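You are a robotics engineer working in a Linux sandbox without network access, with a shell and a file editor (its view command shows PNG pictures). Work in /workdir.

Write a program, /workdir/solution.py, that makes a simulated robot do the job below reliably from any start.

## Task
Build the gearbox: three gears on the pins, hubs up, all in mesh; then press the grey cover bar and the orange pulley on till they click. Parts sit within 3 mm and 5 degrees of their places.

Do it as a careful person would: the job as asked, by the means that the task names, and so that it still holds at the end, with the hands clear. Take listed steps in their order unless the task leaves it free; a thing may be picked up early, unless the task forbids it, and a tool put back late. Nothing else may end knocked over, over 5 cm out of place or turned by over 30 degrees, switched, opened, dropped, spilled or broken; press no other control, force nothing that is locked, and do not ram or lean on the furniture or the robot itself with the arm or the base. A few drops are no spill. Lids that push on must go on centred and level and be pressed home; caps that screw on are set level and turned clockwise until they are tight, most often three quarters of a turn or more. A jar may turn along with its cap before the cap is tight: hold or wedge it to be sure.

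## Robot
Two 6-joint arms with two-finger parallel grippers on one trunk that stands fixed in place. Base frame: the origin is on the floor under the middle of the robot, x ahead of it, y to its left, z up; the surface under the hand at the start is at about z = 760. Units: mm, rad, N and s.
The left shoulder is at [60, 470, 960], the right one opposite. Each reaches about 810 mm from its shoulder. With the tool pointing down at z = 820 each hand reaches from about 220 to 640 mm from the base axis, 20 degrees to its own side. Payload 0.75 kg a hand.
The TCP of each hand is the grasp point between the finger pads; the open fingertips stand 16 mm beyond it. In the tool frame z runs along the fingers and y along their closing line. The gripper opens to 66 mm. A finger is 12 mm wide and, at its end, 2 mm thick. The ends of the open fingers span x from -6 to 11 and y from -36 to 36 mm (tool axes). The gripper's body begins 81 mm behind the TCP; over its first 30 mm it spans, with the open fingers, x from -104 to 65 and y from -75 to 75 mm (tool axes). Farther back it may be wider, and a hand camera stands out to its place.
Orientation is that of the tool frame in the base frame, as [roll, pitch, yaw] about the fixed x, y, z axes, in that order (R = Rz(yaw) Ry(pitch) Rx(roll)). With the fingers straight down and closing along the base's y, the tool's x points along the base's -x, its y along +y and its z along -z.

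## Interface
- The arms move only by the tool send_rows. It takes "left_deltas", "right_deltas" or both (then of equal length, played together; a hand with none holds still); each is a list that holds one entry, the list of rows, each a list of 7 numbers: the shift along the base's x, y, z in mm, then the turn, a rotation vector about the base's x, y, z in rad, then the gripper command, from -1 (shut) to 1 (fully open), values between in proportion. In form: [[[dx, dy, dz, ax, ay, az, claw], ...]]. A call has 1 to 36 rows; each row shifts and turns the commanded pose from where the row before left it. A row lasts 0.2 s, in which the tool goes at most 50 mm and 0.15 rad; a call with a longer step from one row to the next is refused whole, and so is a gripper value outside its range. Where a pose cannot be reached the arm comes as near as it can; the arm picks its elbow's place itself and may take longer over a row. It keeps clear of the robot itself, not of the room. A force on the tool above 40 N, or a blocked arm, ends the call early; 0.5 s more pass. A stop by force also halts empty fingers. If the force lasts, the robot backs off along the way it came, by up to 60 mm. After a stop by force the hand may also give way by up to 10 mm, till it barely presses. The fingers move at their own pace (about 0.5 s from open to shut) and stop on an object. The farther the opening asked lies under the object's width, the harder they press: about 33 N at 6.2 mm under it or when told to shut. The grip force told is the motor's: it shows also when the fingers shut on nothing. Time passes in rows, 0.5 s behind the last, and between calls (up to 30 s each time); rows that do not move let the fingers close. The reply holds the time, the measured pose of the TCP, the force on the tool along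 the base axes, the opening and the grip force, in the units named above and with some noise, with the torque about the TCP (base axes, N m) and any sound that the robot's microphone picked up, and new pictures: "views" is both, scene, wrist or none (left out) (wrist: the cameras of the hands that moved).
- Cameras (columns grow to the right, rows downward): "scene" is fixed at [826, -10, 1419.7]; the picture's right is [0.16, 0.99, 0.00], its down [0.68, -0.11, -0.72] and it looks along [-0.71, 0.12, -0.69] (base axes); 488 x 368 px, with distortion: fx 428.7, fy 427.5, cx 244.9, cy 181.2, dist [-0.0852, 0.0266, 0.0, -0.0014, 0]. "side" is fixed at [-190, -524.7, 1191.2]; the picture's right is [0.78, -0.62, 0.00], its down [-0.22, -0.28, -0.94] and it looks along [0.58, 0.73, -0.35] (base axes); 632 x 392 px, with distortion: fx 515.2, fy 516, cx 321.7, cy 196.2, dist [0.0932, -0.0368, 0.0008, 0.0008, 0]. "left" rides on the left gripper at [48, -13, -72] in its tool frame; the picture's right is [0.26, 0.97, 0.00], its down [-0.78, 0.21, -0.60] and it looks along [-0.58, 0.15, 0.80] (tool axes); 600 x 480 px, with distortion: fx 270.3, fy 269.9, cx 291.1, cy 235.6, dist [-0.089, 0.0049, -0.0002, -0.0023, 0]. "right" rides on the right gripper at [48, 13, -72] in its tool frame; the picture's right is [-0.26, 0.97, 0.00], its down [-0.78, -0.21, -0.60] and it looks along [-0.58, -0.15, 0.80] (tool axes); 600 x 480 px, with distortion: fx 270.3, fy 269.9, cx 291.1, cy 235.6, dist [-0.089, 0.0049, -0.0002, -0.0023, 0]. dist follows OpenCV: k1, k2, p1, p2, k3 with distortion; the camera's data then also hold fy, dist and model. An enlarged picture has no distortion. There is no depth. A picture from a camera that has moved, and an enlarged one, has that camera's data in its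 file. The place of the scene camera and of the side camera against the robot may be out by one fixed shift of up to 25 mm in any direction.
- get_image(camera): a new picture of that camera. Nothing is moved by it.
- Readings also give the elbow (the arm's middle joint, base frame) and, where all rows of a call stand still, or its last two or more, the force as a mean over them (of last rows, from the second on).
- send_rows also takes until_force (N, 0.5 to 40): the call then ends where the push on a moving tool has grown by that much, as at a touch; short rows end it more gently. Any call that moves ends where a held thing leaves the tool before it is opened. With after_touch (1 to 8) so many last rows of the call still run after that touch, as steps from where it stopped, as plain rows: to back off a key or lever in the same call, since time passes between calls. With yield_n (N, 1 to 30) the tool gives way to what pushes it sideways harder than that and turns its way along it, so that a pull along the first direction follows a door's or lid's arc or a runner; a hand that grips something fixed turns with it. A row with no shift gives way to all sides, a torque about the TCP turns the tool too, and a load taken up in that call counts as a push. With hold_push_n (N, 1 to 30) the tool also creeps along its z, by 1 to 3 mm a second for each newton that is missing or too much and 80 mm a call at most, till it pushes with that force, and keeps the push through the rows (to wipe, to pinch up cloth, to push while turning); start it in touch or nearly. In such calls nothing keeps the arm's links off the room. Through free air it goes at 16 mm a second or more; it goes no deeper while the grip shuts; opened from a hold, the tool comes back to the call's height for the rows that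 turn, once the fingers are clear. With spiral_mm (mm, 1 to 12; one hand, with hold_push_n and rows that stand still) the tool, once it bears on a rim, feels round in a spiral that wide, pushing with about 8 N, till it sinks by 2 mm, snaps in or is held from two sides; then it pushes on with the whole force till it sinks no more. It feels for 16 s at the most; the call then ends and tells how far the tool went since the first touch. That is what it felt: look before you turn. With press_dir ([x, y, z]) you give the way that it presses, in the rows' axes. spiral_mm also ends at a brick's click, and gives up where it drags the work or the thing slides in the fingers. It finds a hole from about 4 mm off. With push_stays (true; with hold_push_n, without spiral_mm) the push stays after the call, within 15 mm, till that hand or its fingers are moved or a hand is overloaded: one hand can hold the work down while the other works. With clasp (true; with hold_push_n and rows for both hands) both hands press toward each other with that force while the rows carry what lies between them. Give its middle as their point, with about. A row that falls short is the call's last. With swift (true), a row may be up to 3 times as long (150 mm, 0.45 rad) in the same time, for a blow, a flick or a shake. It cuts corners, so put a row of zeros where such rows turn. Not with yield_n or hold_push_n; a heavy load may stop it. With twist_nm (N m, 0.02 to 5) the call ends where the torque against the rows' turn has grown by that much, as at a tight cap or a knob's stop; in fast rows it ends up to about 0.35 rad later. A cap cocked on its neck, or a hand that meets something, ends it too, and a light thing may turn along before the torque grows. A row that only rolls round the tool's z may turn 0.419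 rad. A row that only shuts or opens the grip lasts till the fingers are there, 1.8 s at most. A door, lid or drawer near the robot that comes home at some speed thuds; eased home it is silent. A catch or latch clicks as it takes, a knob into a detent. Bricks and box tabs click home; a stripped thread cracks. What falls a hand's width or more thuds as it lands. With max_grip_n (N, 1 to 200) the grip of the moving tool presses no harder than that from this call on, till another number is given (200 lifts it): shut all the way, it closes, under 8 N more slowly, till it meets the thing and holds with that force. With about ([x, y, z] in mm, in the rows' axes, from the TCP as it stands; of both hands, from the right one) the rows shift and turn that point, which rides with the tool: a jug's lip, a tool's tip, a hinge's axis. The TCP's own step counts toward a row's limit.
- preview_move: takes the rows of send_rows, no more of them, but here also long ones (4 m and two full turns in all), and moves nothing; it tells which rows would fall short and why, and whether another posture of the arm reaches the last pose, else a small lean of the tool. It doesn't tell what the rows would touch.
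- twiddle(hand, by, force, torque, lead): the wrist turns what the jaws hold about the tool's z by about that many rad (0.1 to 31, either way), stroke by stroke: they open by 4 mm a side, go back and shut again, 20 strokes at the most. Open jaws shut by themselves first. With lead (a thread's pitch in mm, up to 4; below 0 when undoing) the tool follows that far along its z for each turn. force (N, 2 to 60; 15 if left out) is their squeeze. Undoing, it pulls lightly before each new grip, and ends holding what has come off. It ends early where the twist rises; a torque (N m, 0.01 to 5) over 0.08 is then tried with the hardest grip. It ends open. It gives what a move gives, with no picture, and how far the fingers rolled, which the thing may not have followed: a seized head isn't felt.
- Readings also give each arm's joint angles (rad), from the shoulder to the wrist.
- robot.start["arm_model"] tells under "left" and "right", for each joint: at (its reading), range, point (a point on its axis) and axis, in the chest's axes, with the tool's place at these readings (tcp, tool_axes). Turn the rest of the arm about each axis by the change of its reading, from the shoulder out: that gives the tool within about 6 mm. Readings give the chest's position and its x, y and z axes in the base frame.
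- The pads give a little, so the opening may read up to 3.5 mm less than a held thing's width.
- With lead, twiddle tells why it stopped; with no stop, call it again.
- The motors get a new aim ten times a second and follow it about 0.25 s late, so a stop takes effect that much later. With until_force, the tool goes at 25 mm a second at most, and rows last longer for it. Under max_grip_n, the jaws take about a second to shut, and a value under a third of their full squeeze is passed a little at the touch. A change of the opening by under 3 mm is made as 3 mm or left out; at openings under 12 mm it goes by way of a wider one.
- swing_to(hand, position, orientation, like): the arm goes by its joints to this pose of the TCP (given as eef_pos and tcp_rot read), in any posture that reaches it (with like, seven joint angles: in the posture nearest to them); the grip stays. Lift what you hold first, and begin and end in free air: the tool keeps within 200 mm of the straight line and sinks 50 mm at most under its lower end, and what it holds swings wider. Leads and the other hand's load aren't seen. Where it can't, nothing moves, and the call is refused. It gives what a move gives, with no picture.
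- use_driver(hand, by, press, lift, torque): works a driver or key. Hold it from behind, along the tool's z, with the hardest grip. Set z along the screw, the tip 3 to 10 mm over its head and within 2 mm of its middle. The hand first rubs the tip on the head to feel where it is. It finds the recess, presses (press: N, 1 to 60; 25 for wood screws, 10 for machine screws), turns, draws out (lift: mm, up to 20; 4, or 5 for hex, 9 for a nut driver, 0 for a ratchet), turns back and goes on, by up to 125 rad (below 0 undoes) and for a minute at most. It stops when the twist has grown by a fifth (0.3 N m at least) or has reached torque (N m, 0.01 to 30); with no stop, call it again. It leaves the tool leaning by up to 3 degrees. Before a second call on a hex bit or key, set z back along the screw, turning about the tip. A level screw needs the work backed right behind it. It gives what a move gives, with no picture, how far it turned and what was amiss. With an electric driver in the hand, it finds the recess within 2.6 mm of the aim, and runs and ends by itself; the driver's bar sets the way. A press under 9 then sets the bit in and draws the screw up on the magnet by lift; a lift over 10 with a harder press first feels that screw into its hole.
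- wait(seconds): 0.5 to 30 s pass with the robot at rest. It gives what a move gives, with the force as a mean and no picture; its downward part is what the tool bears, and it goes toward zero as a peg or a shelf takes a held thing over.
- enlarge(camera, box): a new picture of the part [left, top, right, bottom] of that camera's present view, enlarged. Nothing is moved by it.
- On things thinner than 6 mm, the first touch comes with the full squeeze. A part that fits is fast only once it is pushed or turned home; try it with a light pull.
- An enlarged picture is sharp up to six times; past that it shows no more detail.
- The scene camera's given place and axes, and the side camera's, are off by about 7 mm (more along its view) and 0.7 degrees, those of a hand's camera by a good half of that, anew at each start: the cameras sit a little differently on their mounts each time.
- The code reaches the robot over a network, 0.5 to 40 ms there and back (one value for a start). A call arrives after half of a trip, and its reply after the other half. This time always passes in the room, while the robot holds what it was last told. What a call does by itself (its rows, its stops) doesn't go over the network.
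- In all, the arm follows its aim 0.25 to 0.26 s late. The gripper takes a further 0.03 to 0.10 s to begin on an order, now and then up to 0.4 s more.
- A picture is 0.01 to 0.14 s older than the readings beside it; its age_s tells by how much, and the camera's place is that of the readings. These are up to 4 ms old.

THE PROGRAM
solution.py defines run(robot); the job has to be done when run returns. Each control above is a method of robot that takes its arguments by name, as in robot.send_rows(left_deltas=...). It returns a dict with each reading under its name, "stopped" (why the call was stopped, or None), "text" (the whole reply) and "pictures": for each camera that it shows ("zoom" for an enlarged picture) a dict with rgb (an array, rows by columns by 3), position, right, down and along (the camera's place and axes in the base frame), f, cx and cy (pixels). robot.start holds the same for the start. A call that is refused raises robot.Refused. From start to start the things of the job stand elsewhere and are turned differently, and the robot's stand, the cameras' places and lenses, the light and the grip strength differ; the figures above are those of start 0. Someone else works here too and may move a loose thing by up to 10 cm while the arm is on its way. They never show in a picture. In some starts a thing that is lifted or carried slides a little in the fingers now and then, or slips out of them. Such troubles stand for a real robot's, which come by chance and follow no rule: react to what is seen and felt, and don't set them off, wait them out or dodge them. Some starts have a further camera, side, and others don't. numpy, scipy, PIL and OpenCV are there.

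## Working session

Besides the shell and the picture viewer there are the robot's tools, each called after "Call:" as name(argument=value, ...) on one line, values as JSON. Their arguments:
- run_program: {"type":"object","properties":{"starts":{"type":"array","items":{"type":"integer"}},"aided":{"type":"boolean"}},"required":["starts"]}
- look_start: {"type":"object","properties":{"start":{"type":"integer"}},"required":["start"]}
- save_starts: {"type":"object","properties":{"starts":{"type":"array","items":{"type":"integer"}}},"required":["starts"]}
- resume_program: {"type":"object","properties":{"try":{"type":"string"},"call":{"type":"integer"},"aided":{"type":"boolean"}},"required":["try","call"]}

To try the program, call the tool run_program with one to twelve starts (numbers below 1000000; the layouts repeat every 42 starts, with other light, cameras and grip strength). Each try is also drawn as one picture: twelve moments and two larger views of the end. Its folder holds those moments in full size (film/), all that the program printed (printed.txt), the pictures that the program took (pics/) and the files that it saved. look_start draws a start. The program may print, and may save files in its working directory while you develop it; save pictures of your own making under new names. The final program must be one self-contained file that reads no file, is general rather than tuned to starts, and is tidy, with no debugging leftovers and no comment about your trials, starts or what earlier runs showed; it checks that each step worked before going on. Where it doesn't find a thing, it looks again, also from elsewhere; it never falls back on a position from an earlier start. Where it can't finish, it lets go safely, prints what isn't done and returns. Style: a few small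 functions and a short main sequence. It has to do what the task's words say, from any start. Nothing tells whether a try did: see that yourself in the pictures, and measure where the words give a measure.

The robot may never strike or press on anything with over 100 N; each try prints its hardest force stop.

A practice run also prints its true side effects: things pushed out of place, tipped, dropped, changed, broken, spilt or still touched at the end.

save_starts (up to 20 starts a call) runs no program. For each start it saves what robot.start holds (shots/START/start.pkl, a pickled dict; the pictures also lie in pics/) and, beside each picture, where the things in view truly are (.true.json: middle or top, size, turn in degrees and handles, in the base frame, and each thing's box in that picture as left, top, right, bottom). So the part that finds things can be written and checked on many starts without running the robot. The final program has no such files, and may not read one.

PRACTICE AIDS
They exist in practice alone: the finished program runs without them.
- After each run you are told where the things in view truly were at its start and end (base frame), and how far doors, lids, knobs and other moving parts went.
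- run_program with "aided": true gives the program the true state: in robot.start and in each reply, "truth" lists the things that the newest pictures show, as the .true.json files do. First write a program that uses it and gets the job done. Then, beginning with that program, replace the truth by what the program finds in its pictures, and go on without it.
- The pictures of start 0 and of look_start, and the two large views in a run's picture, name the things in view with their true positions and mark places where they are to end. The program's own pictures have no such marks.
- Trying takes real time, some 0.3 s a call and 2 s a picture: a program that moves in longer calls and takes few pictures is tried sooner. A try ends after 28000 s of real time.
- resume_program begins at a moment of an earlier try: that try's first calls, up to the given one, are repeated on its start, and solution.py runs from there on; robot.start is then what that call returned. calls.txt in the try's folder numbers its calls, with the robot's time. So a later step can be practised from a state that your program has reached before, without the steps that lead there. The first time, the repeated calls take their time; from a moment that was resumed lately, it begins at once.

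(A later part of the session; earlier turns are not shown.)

```bash
cd /workdir && sed -n 860,1230p solution.py
```

```text
            raise Trouble(f'the {self.name} hand does not settle')

    def travel(self, goal, height=TABLE + 115):
        """Goes up, across and down to the goal, rolling the way that the wrist can."""
        start = raised(self.pose, max(height - self.pose[2, 3], 0))
        end = raised(goal, max(height - goal[2, 3], 0))
        roll = [wrap(heading(T) - self.bearing(T[:3, 3])) for T in (start, end)]
        swing = roll[1] - roll[0] + self.bearing(end[:3, 3]) - self.bearing(start[:3, 3])
        path = between(start, about(end[:3, 3], -swing * UP) @ end, 6)
        return self.move(start, start, *[about(T[:3, 3], swing * k / 6 * UP) @ T for k, T in enumerate(path, 1)], goal)

    def aside(self, x, y, yaw, z=TABLE + 220, lean=0):
        """The pose on this hand's own side that is like the given one on the left."""
        return aim((x, y * self.side, z), yaw * self.side, lean)

    def park(self):
        goal = self.aside(310, 370, -0.5, TABLE + 75, max(lean_of(self.pose), 0)) if self.load else self.rest
        if norm(difference(self.pose, goal)[:3]) > 30:
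            self.travel(goal)

    def elbow(self, wrist):
        span = norm(wrist - self.shoulder)
        slope = np.arcsin((wrist - self.shoulder)[2] / span)
        slope += np.arccos((span ** 2 + UPPER_ARM ** 2 - FOREARM ** 2) / (2 * UPPER_ARM * span))
        return apply(pose(self.shoulder, self.bearing(wrist) * UP), UPPER_ARM * np.r_[np.cos(slope), 0, np.sin(slope)])

    def shadow(self, T, eye):
        """The share of the bench that the arm hides from the eye with its hand at T."""
        joints = self.shoulder, self.elbow(apply(T, WRIST)), apply(T, WRIST), T[:3, 3]
        girth = block(*[(-35, 35)] * 3).corners
        links = [Solid(np.vstack([start + girth, end + girth])) for start, end in zip(joints, joints[1:])]
        bench = np.array(list(itertools.product(range(220, 561, 20), range(-340, 341, 20), [TABLE])))
        return hidden(eye, bench, [(np.eye(4), links), (T, [GRIPPER])], 10).mean()

    def effort(self, T, reach=582):
        """How awkward this pose is for the arm; infinite where it is out of reach."""
        wrist = apply(T, WRIST)
        span = norm(wrist - self.shoulder)
        if not 200 < span < reach:
            return np.inf
        bend = np.arccos(unit(wrist - self.elbow(wrist)) @ T[:3, 2])
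        roll = abs(wrap(heading(T) - self.bearing(T[:3, 3])))
        if not 0.35 < bend < 2.0 or roll > 2.5:
            return np.inf
        return max(span - 535, 0) / 20 + max(span - 565, 0) / 4 + 0.5 * roll + 2 * np.arccos(-T[2, 2].clip(-1, 1))

    def find_fingertips(self):
        """Measures where the camera sees the open fingers, against more backgrounds if need be."""
        self.open(66)
        brightest = 0
        for y in (370, 290, 450, 210):
            self.travel(self.aside(260, y, -0.5))
            view = self.view()
            view.image = brightest = np.maximum(brightest, view.image)
            view.blockers = []
            starts = [self.pose @ pose((x, 0, z)) for x, z in itertools.product((0, -5, 5), (0, -7, 7))]
            edges_of = partial(finger_edges, width=self.width)
            T, quality = best(fit(view, edges_of, T, (8, 6, 4, 3, 2, 1, 1), [1e6] * 3) for T in starts)
            if quality > 0.85:
                break
        if quality < 0.6:
            raise Trouble(f'the {self.name} camera does not show the fingers')
        self.tip = self.tip @ pose((inv(self.pose) @ T)[:3, 3])

    def grip(self, part, T):
        """Shuts on the part at T, which comes to the middle between the fingers."""
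        self.load, self.held = part, inv(self.pose) @ T
        self.held[1, 3] = 0
        self.open(0)

    def let_go(self, by):
        self.load = None
        self.open(self.width + by)

    def set_down(self, goal):
        """Lays the load on the bench with the hand at the goal."""
        self.travel(raised(goal, 60))
        self.land(raised(goal, 25))
        self.learn(raised(goal, 25))
        self.move(raised(goal, -6), step=2)
        self.ease()
        self.let_go(16)
        self.steer([self.command @ flat(z=-45)], 8)

    def set_down_below(self):
        """Lays the load on whatever is under it."""
        self.send([np.r_[-4 * UP, 0, 0, 0]] * int((self.pose[2, 3] - TABLE) / 4), until_force=10)
        self.ease()
        self.let_go(16)
        self.rise(45)

    def see_load(self):
        """Measures anew where the held part sits between the fingers."""
        view = self.zoom(apply(self.pose @ self.held, self.load.corners), 5)
        view.blockers.pop()
        self.held = inv(self.pose) @ follow(view, self.load, self.pose @ self.held)

    def carrying(self, T, facing):
        """The hand's pose that has its load at T; a round load is turned so that the hand faces as asked."""
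        goal = T @ inv(self.held)
        return about(T[:3, 3], UP * wrap(facing - heading(goal))) @ goal if self.load.round else goal

    def placing(self, T, bodies=None):
        """The least effort of having the load at T, and the way that the hand then faces.
        A load that is still upside down should not look away, for it has to be seen to be taken again."""
        ways, bearing = [], self.bearing(T[:3, 3])
        for turn in TURNS:
            goal = self.carrying(T, bearing + turn)
            away = -(flat(yaw=-bearing) @ goal @ self.held)[0, 2] * (T[2, 2] < 0 < self.load.teeth)
            effort = self.effort(goal, 595) + crowding(self.load, T, goal, bodies, self.width) + 6 * max(away, 0)
            ways.append((effort, heading(goal)))
        return min(ways)

    def laying(self, spot, bodies):
        """The least effort of setting the load down on this spot, the hand's pose for it and the load's tilt."""
        ways = [(np.inf, None, None)]
        for tilt, lay in lays(self.load, self.held, self.width + 16):
            effort, facing = self.placing(spot @ lay, bodies)
            ways.append((effort + 6 * tilt, self.carrying(spot @ lay, facing), tilt))
        return easiest(ways)


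# ---------------------------------------------------------------- planning

Grasp = namedtuple('Grasp', 'effort hand lean facing')
TURNS = np.array([0, 0.5, -0.5, 1, -1, 1.5, -1.5])
AWKWARD = 6.0
LEANS = (-0.2, -0.1, 0.0, 0.1, 0.2, 0.3, 0.4, 0.5)


def easiest(ways):
    """Of these ways, each a tuple that begins with its effort, the one with the least."""
    return min(ways, key=lambda way: way[0])


def grasp_pose(part, T, lean, facing):
    """The hand's pose on a level part at T: round its hub or its sides, just above the surface below."""
    if not part.round:
        facing += wrap(yaw_of(T) - facing, np.pi)
    return aim(T[:3, 3] + UP * (1.5 + 5 * abs(np.sin(lean)) + part.ledge), facing, lean)


@lru_cache(None)
def hand_points(width):
    """Points on the fingers, the camera and the gripper's body, in the hand's frame."""
    rods = [np.linspace(low, high, 12) for f in fingers(width) for low, high in zip(f.corners[:4], f.corners[4:])]
    rods += [(rods[k] + rods[k + 2]) / 2 for k in (0, 1, 4, 5)]
    camera = itertools.product((30, 45, 62), range(-40, 41, 10), [-75])
    body = itertools.product(range(-107, 63, 13), range(-75, 76, 15), [-97])
    return np.vstack(rods + [list(camera), list(body)])


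@lru_cache(None)
def footprint(part):
    """Points round the part where it lies flat."""
    if part.round:
        return part.solids[0].corners[::2]
    return np.array(list(itertools.product(range(-80, 81, 16), (-12, 12), [0])))


def clearance(points, bodies):
    gaps = [solid.distance(apply(inv(T), points)).min() for T, solids in bodies for solid in solids]
    return min(gaps, default=np.inf)


def crowding(part, T, goal, bodies, width):
    """The effort that the bodies add with the hand at the goal on a part at T; infinite where they would be hit.
    With None for them the part is on its seat, among the tips of the other pins and the posts."""
    if bodies is None:
        tips = apply(inv(part.seat), Base.tips)
        jaws = Solid(np.vstack([finger.corners for finger in fingers(part.grip + 8)]))
        return max(5 - clearance(apply(T, tips[abs(tips[:, 0]) > 9]), [(goal, [jaws])]), 0) / 3
    gap = clearance(apply(goal, hand_points(round(width) + 16)), bodies)
    return max(18 - gap, 0) / 4 if gap > 3 else np.inf


def grasps(hand, part, T, lean, bodies):
    """The ways in which a hand with this lean can be on a part at T, clear of the bodies."""
    if part.round:
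        facings = hand.bearing(T[:3, 3]) + TURNS
    else:
        facings = yaw_of(T) + np.array([0, np.pi])
    found = []
    for facing in facings:
        goal = grasp_pose(part, T, lean, facing)
        effort = hand.effort(goal)
        if effort < np.inf:
            effort += crowding(part, T, goal, bodies, part.grip)
        found.append(Grasp(effort, hand, lean, facing))
    return found


def best_carry(hands, part, start, end, bodies, seated):
    """The easiest way for one hand to take a part from start to end: its effort and both grasps."""
    ways = []
    for hand, lean in itertools.product(hands, LEANS):
        lasts = grasps(hand, part, end, lean, None if seated else bodies)
        if min(grasp.effort for grasp in lasts) < np.inf:
            firsts = grasps(hand, part, start, lean, bodies)
            pairs = itertools.product(firsts, lasts) if part.round else zip(firsts, lasts)
            ways += [(first.effort + last.effort, first, last) for first, last in pairs]
    return easiest(ways + [(np.inf, None, None)])


@lru_cache(None)
def holds(part):
    """All the ways of gripping a fallen part: the hand's pose in the part's frame, and the opening for it."""
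    found, angles = [], np.arange(24) * np.pi / 12
    for (frame, width), yaw, pitch in itertools.product(part.spans, angles[::1 if part.round else 12], angles):
        found.append((frame @ flat(yaw=yaw) @ pose(turn=(0, pitch, 0)) @ flat(z=3), width + 12))
    return found


def lowest(T, width):
    """The height of the lowest point of a hand at T, with a margin that grows from its fingertips to its body."""
    points = hand_points(round(width))
    return (apply(T, points)[:, 2] + 0.2 * points[:, 2]).min()


def lays(part, held, width):
    """The flattest ways of setting a held part down on the plane z = 0, each as its tilt and its pose."""
    start = pose(turn=(np.pi * (held[2, 2] > 0 and not part.teeth), 0, 0)) @ pose(-part.middle)
    axis = unit(np.cross(UP, (start @ inv(held))[:3, 2]))
    found = []
    for tilt in part.tilts:
        T = pose(turn=tilt * axis) @ start
        T = raised(T, -apply(T, part.corners)[:, 2].min())
        if lowest(T @ inv(held), width) > -4:
            found.append((tilt, T))
    return found[:4]


def edge_on(shape, T, goal):
    """The effort that it adds if the camera of a hand at the goal sees too little of the thing's face."""
    return (50 if shape.round else 6) * max(0.5 - openness(apply(goal, (45, 0, -88)), T), 0)


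def best_hold(hands, part, T, bodies, tried):
    """The easiest way of taking a fallen part from above to lay it flatter, if possible unlike the
    poses that have been tried: effort, hand, pose and opening."""
    ways = [(np.inf, None, None, None)]
    for hold, width in holds(part):
        goal = T @ hold
        effort, hand = easiest((hand.effort(goal), hand) for hand in hands)
        if effort < np.inf and goal[2, 2] < -0.6 and lowest(goal, width) > TABLE - 1.5:
            swept = np.vstack([apply(raised(goal, height), hand_points(width)) for height in (0, 7, 18, 32)])
            gap = clearance(swept, bodies) if clearance(swept, [(T, part.solids)]) > 0.5 else 0
            effort += max(10 - gap, 0) + norm(hold[:2, 3]) / 20
            effort += max(edge_on(part, T, raised(goal, height)) for height in (0, 44))
            effort += 5 * sum(norm(difference(other, goal) / (60, 60, 60, 1, 1, 1)) < 0.7 for other in tried)
            if gap > 1.5:
                ways += [(effort + 6 * tilt, hand, goal, width) for tilt, _ in lays(part, inv(hold), width)]
    return easiest(ways)


def viewpoint(hand, shape, T, lean, facing):
    """Where the hand, with this lean and facing, has a near and full view of a thing at T."""
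    ways = []
    for x, y, back in itertools.product((-15, 5, 25, 45), range(-120, 121, 30), range(90, 251, 20)):
        goal = aim(T[:3, 3] + UP * shape.face, facing, lean) @ pose((x, y, -back))
        if goal[2, 3] > TABLE + 115:
            cost = min(hand.effort(goal, 595), 20) + back / 50 + abs(y) / 100 + edge_on(shape, T, goal)
            ways.append((cost + 14 * hand.unseen(goal, apply(T, shape.marks)), goal))
    return easiest(ways)[1]


def lookout_pose(hand, origin, bodies):
    """Where the hand has a near view of both ends of the base from the side, well clear of the bodies."""
    target, points = apply(origin, (0, 0, 55)), hand_points(66)
    marks = apply(origin, list(itertools.product((-90, -60, 60, 90), (-30, 30), (25, 65, 105))))
    ways = []
    turns = np.arange(-5, 6) / 5
    for turn, lean, x, back in itertools.product(turns, (0.4, 0.55, 0.7), (-10, 15), range(150, 331, 30)):
        goal = aim(target, hand.bearing(target) + turn, lean) @ pose((x, 0, -back))
        effort = hand.effort(goal)
        if effort < np.inf and clearance(apply(goal, points), bodies + [STAND]) > 45:
            askew = np.cos(heading(goal) - yaw_of(origin)) ** 2
            ways.append((effort + back / 40 + 3 * askew + 12 * hand.unseen(goal, marks, bodies), goal))
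    if not ways:
        raise Trouble('the other hand cannot get a view of the base')
    return easiest(ways)[1]


# ---------------------------------------------------------------- the job

class Job:
    """The robot's hands and cameras, and where the things were last seen. The `loose` parts lie
    where they were found. The one that is `astray` has been taken up since and may lie in any way,
    perhaps at `trace`; `tried` are the holds that have been tried on it."""

    def __init__(self, robot):
        self.troubles = Trouble, robot.Refused, ValueError, cv2.error
        self.scene = Camera(robot, 'scene')
        self.hands = [Hand(robot, name, self.scene.lens.eye) for name in ('left', 'right')]
        self.base, self.origin = Base(), None
        self.loose, self.tried = {}, []
        self.astray = self.trace = self.bench = self.lookout = None

    @property
    def holder(self):
        return next((hand for hand in self.hands if hand.load), None)

    @property
    def clicks(self):
        return sum(hand.clicks for hand in self.hands)

    def bodies(self, but):
        others = [(T, part.solids) for part, T in self.loose.items() if part is not but]
        return [STAND, (self.origin, self.base.solids)] + others

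    def over(self, part):
        """The pose over its seat at which a part is lined up."""
        return self.origin @ raised(part.seat, 40)

    def other(self, hand):
        return next(other for other in self.hands if other is not hand)

    def park(self, but=None):
        self.lookout = None
        for hand in self.hands:
            if hand is not but:
                hand.park()

    def stance(self, point):
        """The empty hand that gets to this point most easily, with its lean and facing; the other makes way."""
        ways = [Grasp(hand.effort(aim(point, hand.bearing(point), lean)), hand, lean, hand.bearing(point))
                for hand in self.hands if not hand.load for lean in LEANS[2:] + (0.65, 0.8)]
        effort, hand, lean, facing = easiest(ways)
        if effort == np.inf:
            raise Trouble('a place is out of reach')
        self.park(but=hand)
        hand.open(66)
        return hand, lean, facing

    # ---- looking

    def inspect(self, shape, T, hand, lean, facing):
        """Looks at a thing from close by and returns its pose as this hand measures it."""
        hand.travel(viewpoint(hand, shape, T, lean, facing))
        return hand.locate(shape, T)

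    def spot(self, camera, shape, T, span, plausible, fallen):
        """Likely poses of a thing near T; for a part on the bench, leaving out what the base hides."""
        screens = [(self.origin, self.base.solids)] if shape in PARTS and T[2, 3] < TABLE + 20 else []
        return spot(camera, shape, T, span, plausible=plausible, fallen=fallen, screens=screens)

    def seek(self, shape, last=None, fallen=False):
        """Looks for a thing with the scene camera, first where it was."""
        def plausible(T):
            others = [other for part, other in self.loose.items() if part is not shape and fallen]
            return self.bench.inside(T) > 18 and all(norm((T - other)[:2, 3]) > 22 for other in others)

        guesses = self.spot(self.scene, shape, flat(400, 0, TABLE), (220, 400), plausible, fallen)
        return find(self.scene, shape, [] if last is None else [last], guesses, fallen=fallen)

    def search(self, shape, first=(), fallen=False):
        """Looks for a thing with the hands' cameras: at these poses from several sides, then all over the bench."""
        places = [(T, turn) for turn in (0, 0.8, -0.8) for T in first]
        places += [(flat(x, y, TABLE), 0) for y in (0, -160, 160, -320, 320) for x in (300, 450)]
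        for T, turn in places:
            with suppress(Trouble):
                hand, lean, facing = self.stance(T[:3, 3] + 90 * UP)
                if fallen and norm((T - self.origin)[:2, 3]) < 130:
                    with suppress(Trouble):
                        self.origin = self.inspect(self.base, on_bench(self.origin), hand, lean, facing)
                hand.travel(viewpoint(hand, shape, T, lean, facing + turn))
                guesses = self.spot(hand, shape, flat(*T[:3, 3]), 95, lambda G: self.bench.inside(G) > 0, fallen)
                found = find(hand, shape, [T] if T is self.trace else [], guesses, fallen=fallen)
                if found is not None and -25 < height_of(shape, found) < 90:
                    return resting(shape, found)
        self.trace = None
```

```bash
cd /workdir && sed -n 1230,1590p solution.py
```

```text
        self.trace = None
        raise Trouble(f'the {shape.name} is nowhere to be seen')

    def seek_fallen(self, part):
        """Finds a part however it lies: where it was last or where the scene camera sees it, else about the base."""
        for fallen in (False, True):
            if self.trace is None:
                self.trace = self.seek(part, fallen=fallen)
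        places = (self.trace, raised(self.origin, 40), on_bench(self.origin))
        self.trace = self.search(part, [T for T in places if T is not None], fallen=True)
        return self.trace

    def align_scene(self, seen):
        """Corrects the scene camera's place by a close look at the base, which has to stand still meanwhile."""
        close = self.inspect(self.base, self.origin, *self.stance(seen[:3, 3] + 90 * UP))
        self.park()
        again = self.seek(self.base, seen)
        if again is None or norm((again - seen)[:3, 3]) > 8:
            raise Trouble('the base does not stand still')
        self.scene.shift, self.origin = (close - seen)[:3, 3], on_bench(close)

    def survey(self):
        """Finds the base and the loose parts anew, with the arms out of the way."""
        self.park()
        if not self.holder:
            self.bench = BenchMap(self.scene.view())
        found = self.seek(self.base, self.origin)
        if found is not None or not self.astray:  # a fallen part may cover the base
            self.origin = on_bench(self.search(self.base) if found is None else found)
        if found is not None and not self.scene.shift.any():
            self.align_scene(found)
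            return self.survey()
        away = self.base.parts + (self.astray,)
        places = {part: self.seek(part, self.loose.get(part)) for part in PARTS if part not in away}
        self.loose = {part: on_bench(T) for part, T in places.items() if T is not None}

    def post_lookout(self, hand):
        """Brings the other hand to where it sees the base under the part that this hand holds."""
        other = self.other(hand)
        other.open(66)
        other.travel(lookout_pose(other, self.origin, hand.bodies()))
        self.lookout = other, other.locate(self.base, on_bench(self.origin))

    def see_base(self, hand):
        self.origin = follow(hand.zoom(apply(self.origin, self.base.corners), 3), self.base, upright(self.origin), 2.7)

    def watch(self, hand):
        """Measures the held part and the base; returns how far the part is from its seat."""
        hand.see_load()
        T = hand.pose @ hand.held
        if self.lookout:
            other, origin = self.lookout
            across = origin @ inv(self.origin)
            view = other.zoom(np.vstack([apply(origin, self.base.corners), apply(across @ T, hand.load.corners)]), 8)
            view.blockers += [(across @ B, solids) for B, solids in hand.bodies()]
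            seen = follow(view, hand.load, across @ T, 0.3)
            view.blockers.append((seen, hand.load.solids))
            self.lookout = other, follow(view, self.base, upright(origin), 2.7)
            self.origin = T @ inv(seen) @ self.lookout[1]
        else:
            self.see_base(hand)
        return (T - self.origin @ hand.load.seat)[:3, 3]

    def is_seated(self, part):
        """Looks whether the part sits on its seat. If so it counts as one with the base."""
        count = PARTS.index(part)
        self.base, whole = Base(PARTS[:count]), Base(PARTS[:count + 1])
        with suppress(Trouble):
            hand, lean, facing = self.stance(apply(self.origin @ part.seat, part.height * UP))
            self.origin = self.inspect(whole, on_bench(self.origin), hand, lean, facing)
            seat = self.origin @ part.seat
            T = follow(hand.zoom(apply(seat, part.corners), 14), part, seat)
            if (abs(inv(seat) @ T)[:3, 3] < (2.5, 2.5, 3.5)).all() and tilt_of(inv(seat) @ T) < 0.08:
                self.base = whole
        return self.base is whole

    # ---- fetching

    def free_spots(self, part):
        """Poses in which the part could lie on the bare bench between the arms, well spread."""
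        spots = []
        for x, y in itertools.product(range(250, 440, 15), range(-210, 211, 15)):
            for yaw in [0] if part.round else np.arange(12) * np.pi / 6:
                T = flat(x, y, TABLE, yaw)
                points = apply(T, footprint(part))
                room = min(self.bench.room(points), 40)
                if room > 18:
                    spots.append((min(room, clearance(points, self.bodies(part)) - 12), T))
        chosen = []
        for room, T in sorted(spots, key=lambda spot: abs(spot[1][1, 3]) / 40 - spot[0]):
            new = all(norm(T[:2, 3] - S[:2, 3]) > 50 or abs(wrap(yaw_of(T) - yaw_of(S))) > 0.3 for S in chosen)
            if room > 12 and new:
                chosen.append(T)
        return chosen[:12 if part.round else 48]

    def onward(self, part, T):
        return best_carry(self.hands, part, T, self.over(part), self.bodies(part), True)

    def detour(self, part, T):
        """What it adds to the effort to lay the part down at T on its way."""
        return 2 + min(self.onward(part, T)[0], 50)

    def choose_grasp(self, part):
        """The grasp for taking a level part to its seat or, where that is awkward, to a better spot first; or None."""
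        ways = [self.onward(part, self.loose[part])[:2]]
        for T in self.free_spots(part) if ways[0][0] > AWKWARD else ():
            effort, grasp, _ = best_carry(self.hands, part, self.loose[part], T, self.bodies(part), False)
            if effort < np.inf:
                ways.append((effort + self.detour(part, T), grasp))
        effort, grasp = easiest(ways)
        return grasp if effort < np.inf else None

    def approach(self, hand, part, goal, width, clear):
        """Brings the hand down from the height clear to this pose on a loose part, following the part as it looks."""
        T = self.loose[part]
        offset = pose(-apply(T, part.middle)) @ goal
        self.park(but=hand)
        hand.open(66)
        self.loose[part] = self.inspect(part, T, hand, lean_of(goal), heading(goal))

        def look():
            seen = follow(hand.zoom(apply(self.loose[part], part.corners), 8), part, self.loose[part])
            self.loose[part] = hand.calibrate(part, seen, T)
            return pose(apply(self.loose[part], part.middle)) @ offset

        hand.open(width)
        goal = pose(apply(self.loose[part], part.middle)) @ offset
        hand.settle(goal, look, (clear - 4, clear / 5, 0, 0, 0, 0), (1.5, 2.5, 1.3), clear)

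    def take(self, hand, part, goal, width, clear):
        self.approach(hand, part, goal, width, clear)
        self.astray, self.trace = part, None
        hand.grip(part, self.loose.pop(part))
        hand.rise(clear)

    def pick(self, part):
        """Takes a loose part up as it is needed; tells if so. Where it lies too badly for that, it is put to rights."""
        T = self.loose[part]
        grasp = self.choose_grasp(part) if tilt_of(T) < 0.1 else None
        if grasp:
            self.take(grasp.hand, part, grasp_pose(part, T, grasp.lean, grasp.facing), part.grip + 16, part.height + 16)
            grasp.hand.see_load()
            return True
        effort, hand, goal, width = best_hold(self.hands, part, T, self.bodies(part), self.tried)
        if effort < np.inf:
            self.tried.append(goal)
            self.take(hand, part, goal, width, 48)
            with suppress(Trouble):
                hand.see_load()
            self.deliver(hand, to_seat=False)
        else:
            self.drag(part)
        return False

    def drag(self, part):
        """Draws a part that leaves no room for the fingers into the open, with their shut tips on its top."""
        T, bodies = self.loose[part], self.bodies(part)
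        top = apply(T, part.corners)[:, 2].max() * UP + apply(T, part.middle) * (1, 1, 0)
        goals = [(hand, aim(top + 5 * UP, hand.bearing(top) + turn, lean))
                 for hand in self.hands for lean in LEANS for turn in TURNS]
        effort, hand, goal = easiest((hand.effort(goal) + crowding(part, T, goal, bodies, -16), hand, goal)
                                     for hand, goal in goals)
        if effort == np.inf:
            raise Trouble(f'the {part.name} is out of reach')

        def room(shift):
            gaps = [clearance(apply(pose(shift * share) @ T, footprint(part)), bodies) for share in (0.3, 0.6, 1)]
            return min(gaps[0] + 25, gaps[1] + 12, gaps[2], self.bench.inside(pose(shift) @ T), 45) - norm(shift) / 12

        shift = max((flat(yaw=k * np.pi / 8)[:3, 0] * length for k in range(16) for length in (20, 40, 65)), key=room)
        self.approach(hand, part, goal, 0, 45)
        hand.rise(-6, 2)
        hand.push(6)
        hand.push(6, shift)
        hand.ease()
        hand.rise(45)

    def turn_over(self, giver):
        """Turns the held part over: both hands roll on their sides, and the other takes it from the far face."""
        part, taker = giver.load, self.other(giver)
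        taker.open(66)
        sideways = pose((380, 0, TABLE + 185), (-giver.side * np.pi / 2, 0, 0))
        giver.travel(sideways @ aim((0, 0, 0), 0, lean_of(giver.pose)))
        giver.see_load()
        T = giver.pose @ giver.held @ pose(part.height * UP, (np.pi, 0, 0))

        def goal():
            if part.round:
                return T @ aim((0, 0, 0), np.arctan2(T[2, 1], T[2, 0]), 0.1)
            return T @ flat(yaw=0 if T[0, 0] > 0 else np.pi) @ aim((28, 0, -2), 0, 0.2)

        for back in (110, 60, 25, 0, 0, 0, 0, 0):
            taker.travel(goal() @ flat(z=-back))
            taker.learn(goal() @ flat(z=-back))
            T = find(taker, part, [T @ flat(x, y) for x in (0, -14, 14) for y in (0, -14, 14)])
            if T is None:
                raise Trouble(f'the other hand does not see the {part.name}')
            if (abs(inv(goal()) @ taker.pose)[:3, 3] < 3.5).all():
                break
        else:
            raise Trouble(f'the {taker.name} hand does not settle')
        taker.grip(part, T)
        giver.load = None
        giver.open(66)
        giver.park()
        taker.see_load()

    def deliver(self, hand, to_seat=True):
        """Takes the held part to its seat or, where that is awkward, to a better spot; tells whether to its seat."""
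        part = hand.load
        direct, facing = hand.placing(self.over(part)) if to_seat else (np.inf, None)
        ways = [(direct, None, None)]
        for T in self.free_spots(part) if direct > AWKWARD else ():
            effort, goal, tilt = hand.laying(T, self.bodies(part))
            if effort < np.inf:
                ways.append((effort + self.detour(part, T), goal, tilt))
        effort, aside, tilt = easiest(ways)
        if effort == np.inf:
            raise Trouble(f'there is no place in reach for the {part.name}')
        if aside is None:
            self.set_on(hand, facing)
        else:
            self.astray, self.trace = (part, aside @ hand.held) if tilt > 0.4 else (None, None)
            hand.set_down(aside)
        return aside is None

    # ---- fitting

    def set_on(self, hand, facing):
        """Lines the held part up over its pins, brings it down on them and lets go."""
        part, beside = hand.load, False
        clear = 8 + (BLUE.seat[2, 3] + BLUE.height - part.seat[2, 3] if part is BAR else part.entry)

        def goal_at(height):
            return hand.carrying(self.origin @ raised(part.seat, height), facing)

        def look():
            self.watch(hand)
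            return goal_at(clear)

        self.origin = self.inspect(self.base, on_bench(self.origin), hand, lean_of(hand.pose), facing)
        hand.travel(goal_at(clear + 20))
        if part is BAR:
            self.post_lookout(hand)
        for _ in range(6):
            if not beside:
                hand.settle(look(), look, (8, 0, 0, 0, 0), (1.3, 1.3, 3))
            hand.land(goal_at(part.entry - 5), clear - part.entry + 12)
            offset = self.watch(hand)
            beside = offset[2] > part.entry - 2 and norm(offset[:2]) > 1.15
            if beside:
                hand.slack[:2] -= 0.7 * offset[:2]
            elif self.lower(hand, offset) < part.entry - 8:
                hand.let_go(9 if part.teeth else 16)
                return hand.rise(40)
            hand.rise(clear - part.entry + 22)
        raise Trouble(f'the {part.name} does not find its pins')

    def lower(self, hand, offset):
        """Slides the part down its pins, feeling round where it bears on their tips; returns the gap that is left."""
        snags = 0
        while offset[2] > 3.5 and norm(offset[:2]) < 3.5 and snags < 3:
            gap = offset[2]
            if hand.force[2] < 6:
                hand.rise(-min(gap, 15), 2)
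            elif snags == 0 or gap < hand.load.entry - 4:
                hand.push(8, yield_n=3)
            else:
                hand.push(10, spiral_mm=4)
            offset = self.watch(hand)
            snags += offset[2] > gap - 1
        hand.ease()
        return offset[2]

    def press(self, part):
        """Presses the part down with the fingertips, one on either side of its hole; tells whether it clicked."""
        hand, lean, facing = self.stance(apply(self.origin @ part.seat, part.height * UP))

        def goal():
            return aim(apply(self.origin @ part.seat, (part.height + 8) * UP), facing, lean) @ pose((5 * lean, 0, 0))

        def look():
            self.see_base(hand)
            return goal()

        clicks = self.clicks
        hand.open(16 if part.round else 12)
        hand.travel(raised(goal(), 30))
        hand.settle(look(), look, (10, 0, 0, 0), (2, 2, 3))
        hand.rise(-8, 2)
        for force in (12, 20, 26, 30, 30, 30):
            if self.clicks == clicks:
                hand.push(force, yield_n=1)
        hand.ease()
        hand.rise(40)
        return self.clicks > clicks

    def attempt(self, part, clicks):
        """Goes on with a part from wherever it is now; returns True once it is on for good."""
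        self.survey()
        if not (self.holder or part in self.loose or self.is_seated(part)):
            self.loose[part] = self.seek_fallen(part)
        if part in self.loose and not self.pick(part):
            return False
        if self.holder:
            if not self.deliver(self.holder):
                return False
            if not self.is_seated(part):
                raise Trouble(f'the {part.name} is not on its seat')
        if part.teeth or self.clicks > clicks or self.press(part) or self.press(part):
            return True
        self.base, self.loose[part] = Base(self.base.parts[:-1]), self.origin @ part.seat
        if self.pick(part):  # its faces look alike, but it clicks on only one way up
            self.turn_over(self.holder)
            self.deliver(self.holder, to_seat=False)
        raise Trouble(f'the {part.name} does not click')

    def fit(self, part):
        """Fits one part. After a failed step it looks afresh; after every third it takes the part anew."""
        clicks, reasons = self.clicks, [f'the {part.name} cannot be brought to its seat']
        self.astray, self.trace, self.tried = None, None, []
        for number in range(1, 19):
            try:
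                if self.holder and number % 3 == 0:
                    self.deliver(self.holder, to_seat=False)
                if self.attempt(part, clicks):
                    return
            except self.troubles as trouble:
                reasons.append(str(trouble))
            if reasons.count(reasons[-1]) > 4:
                break
        raise Trouble(reasons[-1])

    def finish(self):
        """Lays down what is still held and takes the hands clear."""
        with suppress(*self.troubles):
            if self.holder:
                self.deliver(self.holder, to_seat=False)
        with suppress(*self.troubles):
            if self.holder:
                self.holder.set_down_below()
        self.park()


def run(robot):
    job = Job(robot)
    left = list(PARTS)
    try:
        for hand in job.hands:
            hand.find_fingertips()
        while left:
            job.fit(left[0])
            left.pop(0)
    except job.troubles as trouble:
        print(f'Not fitted: {", ".join(part.name for part in left)} ({trouble}).')
    job.finish()
```

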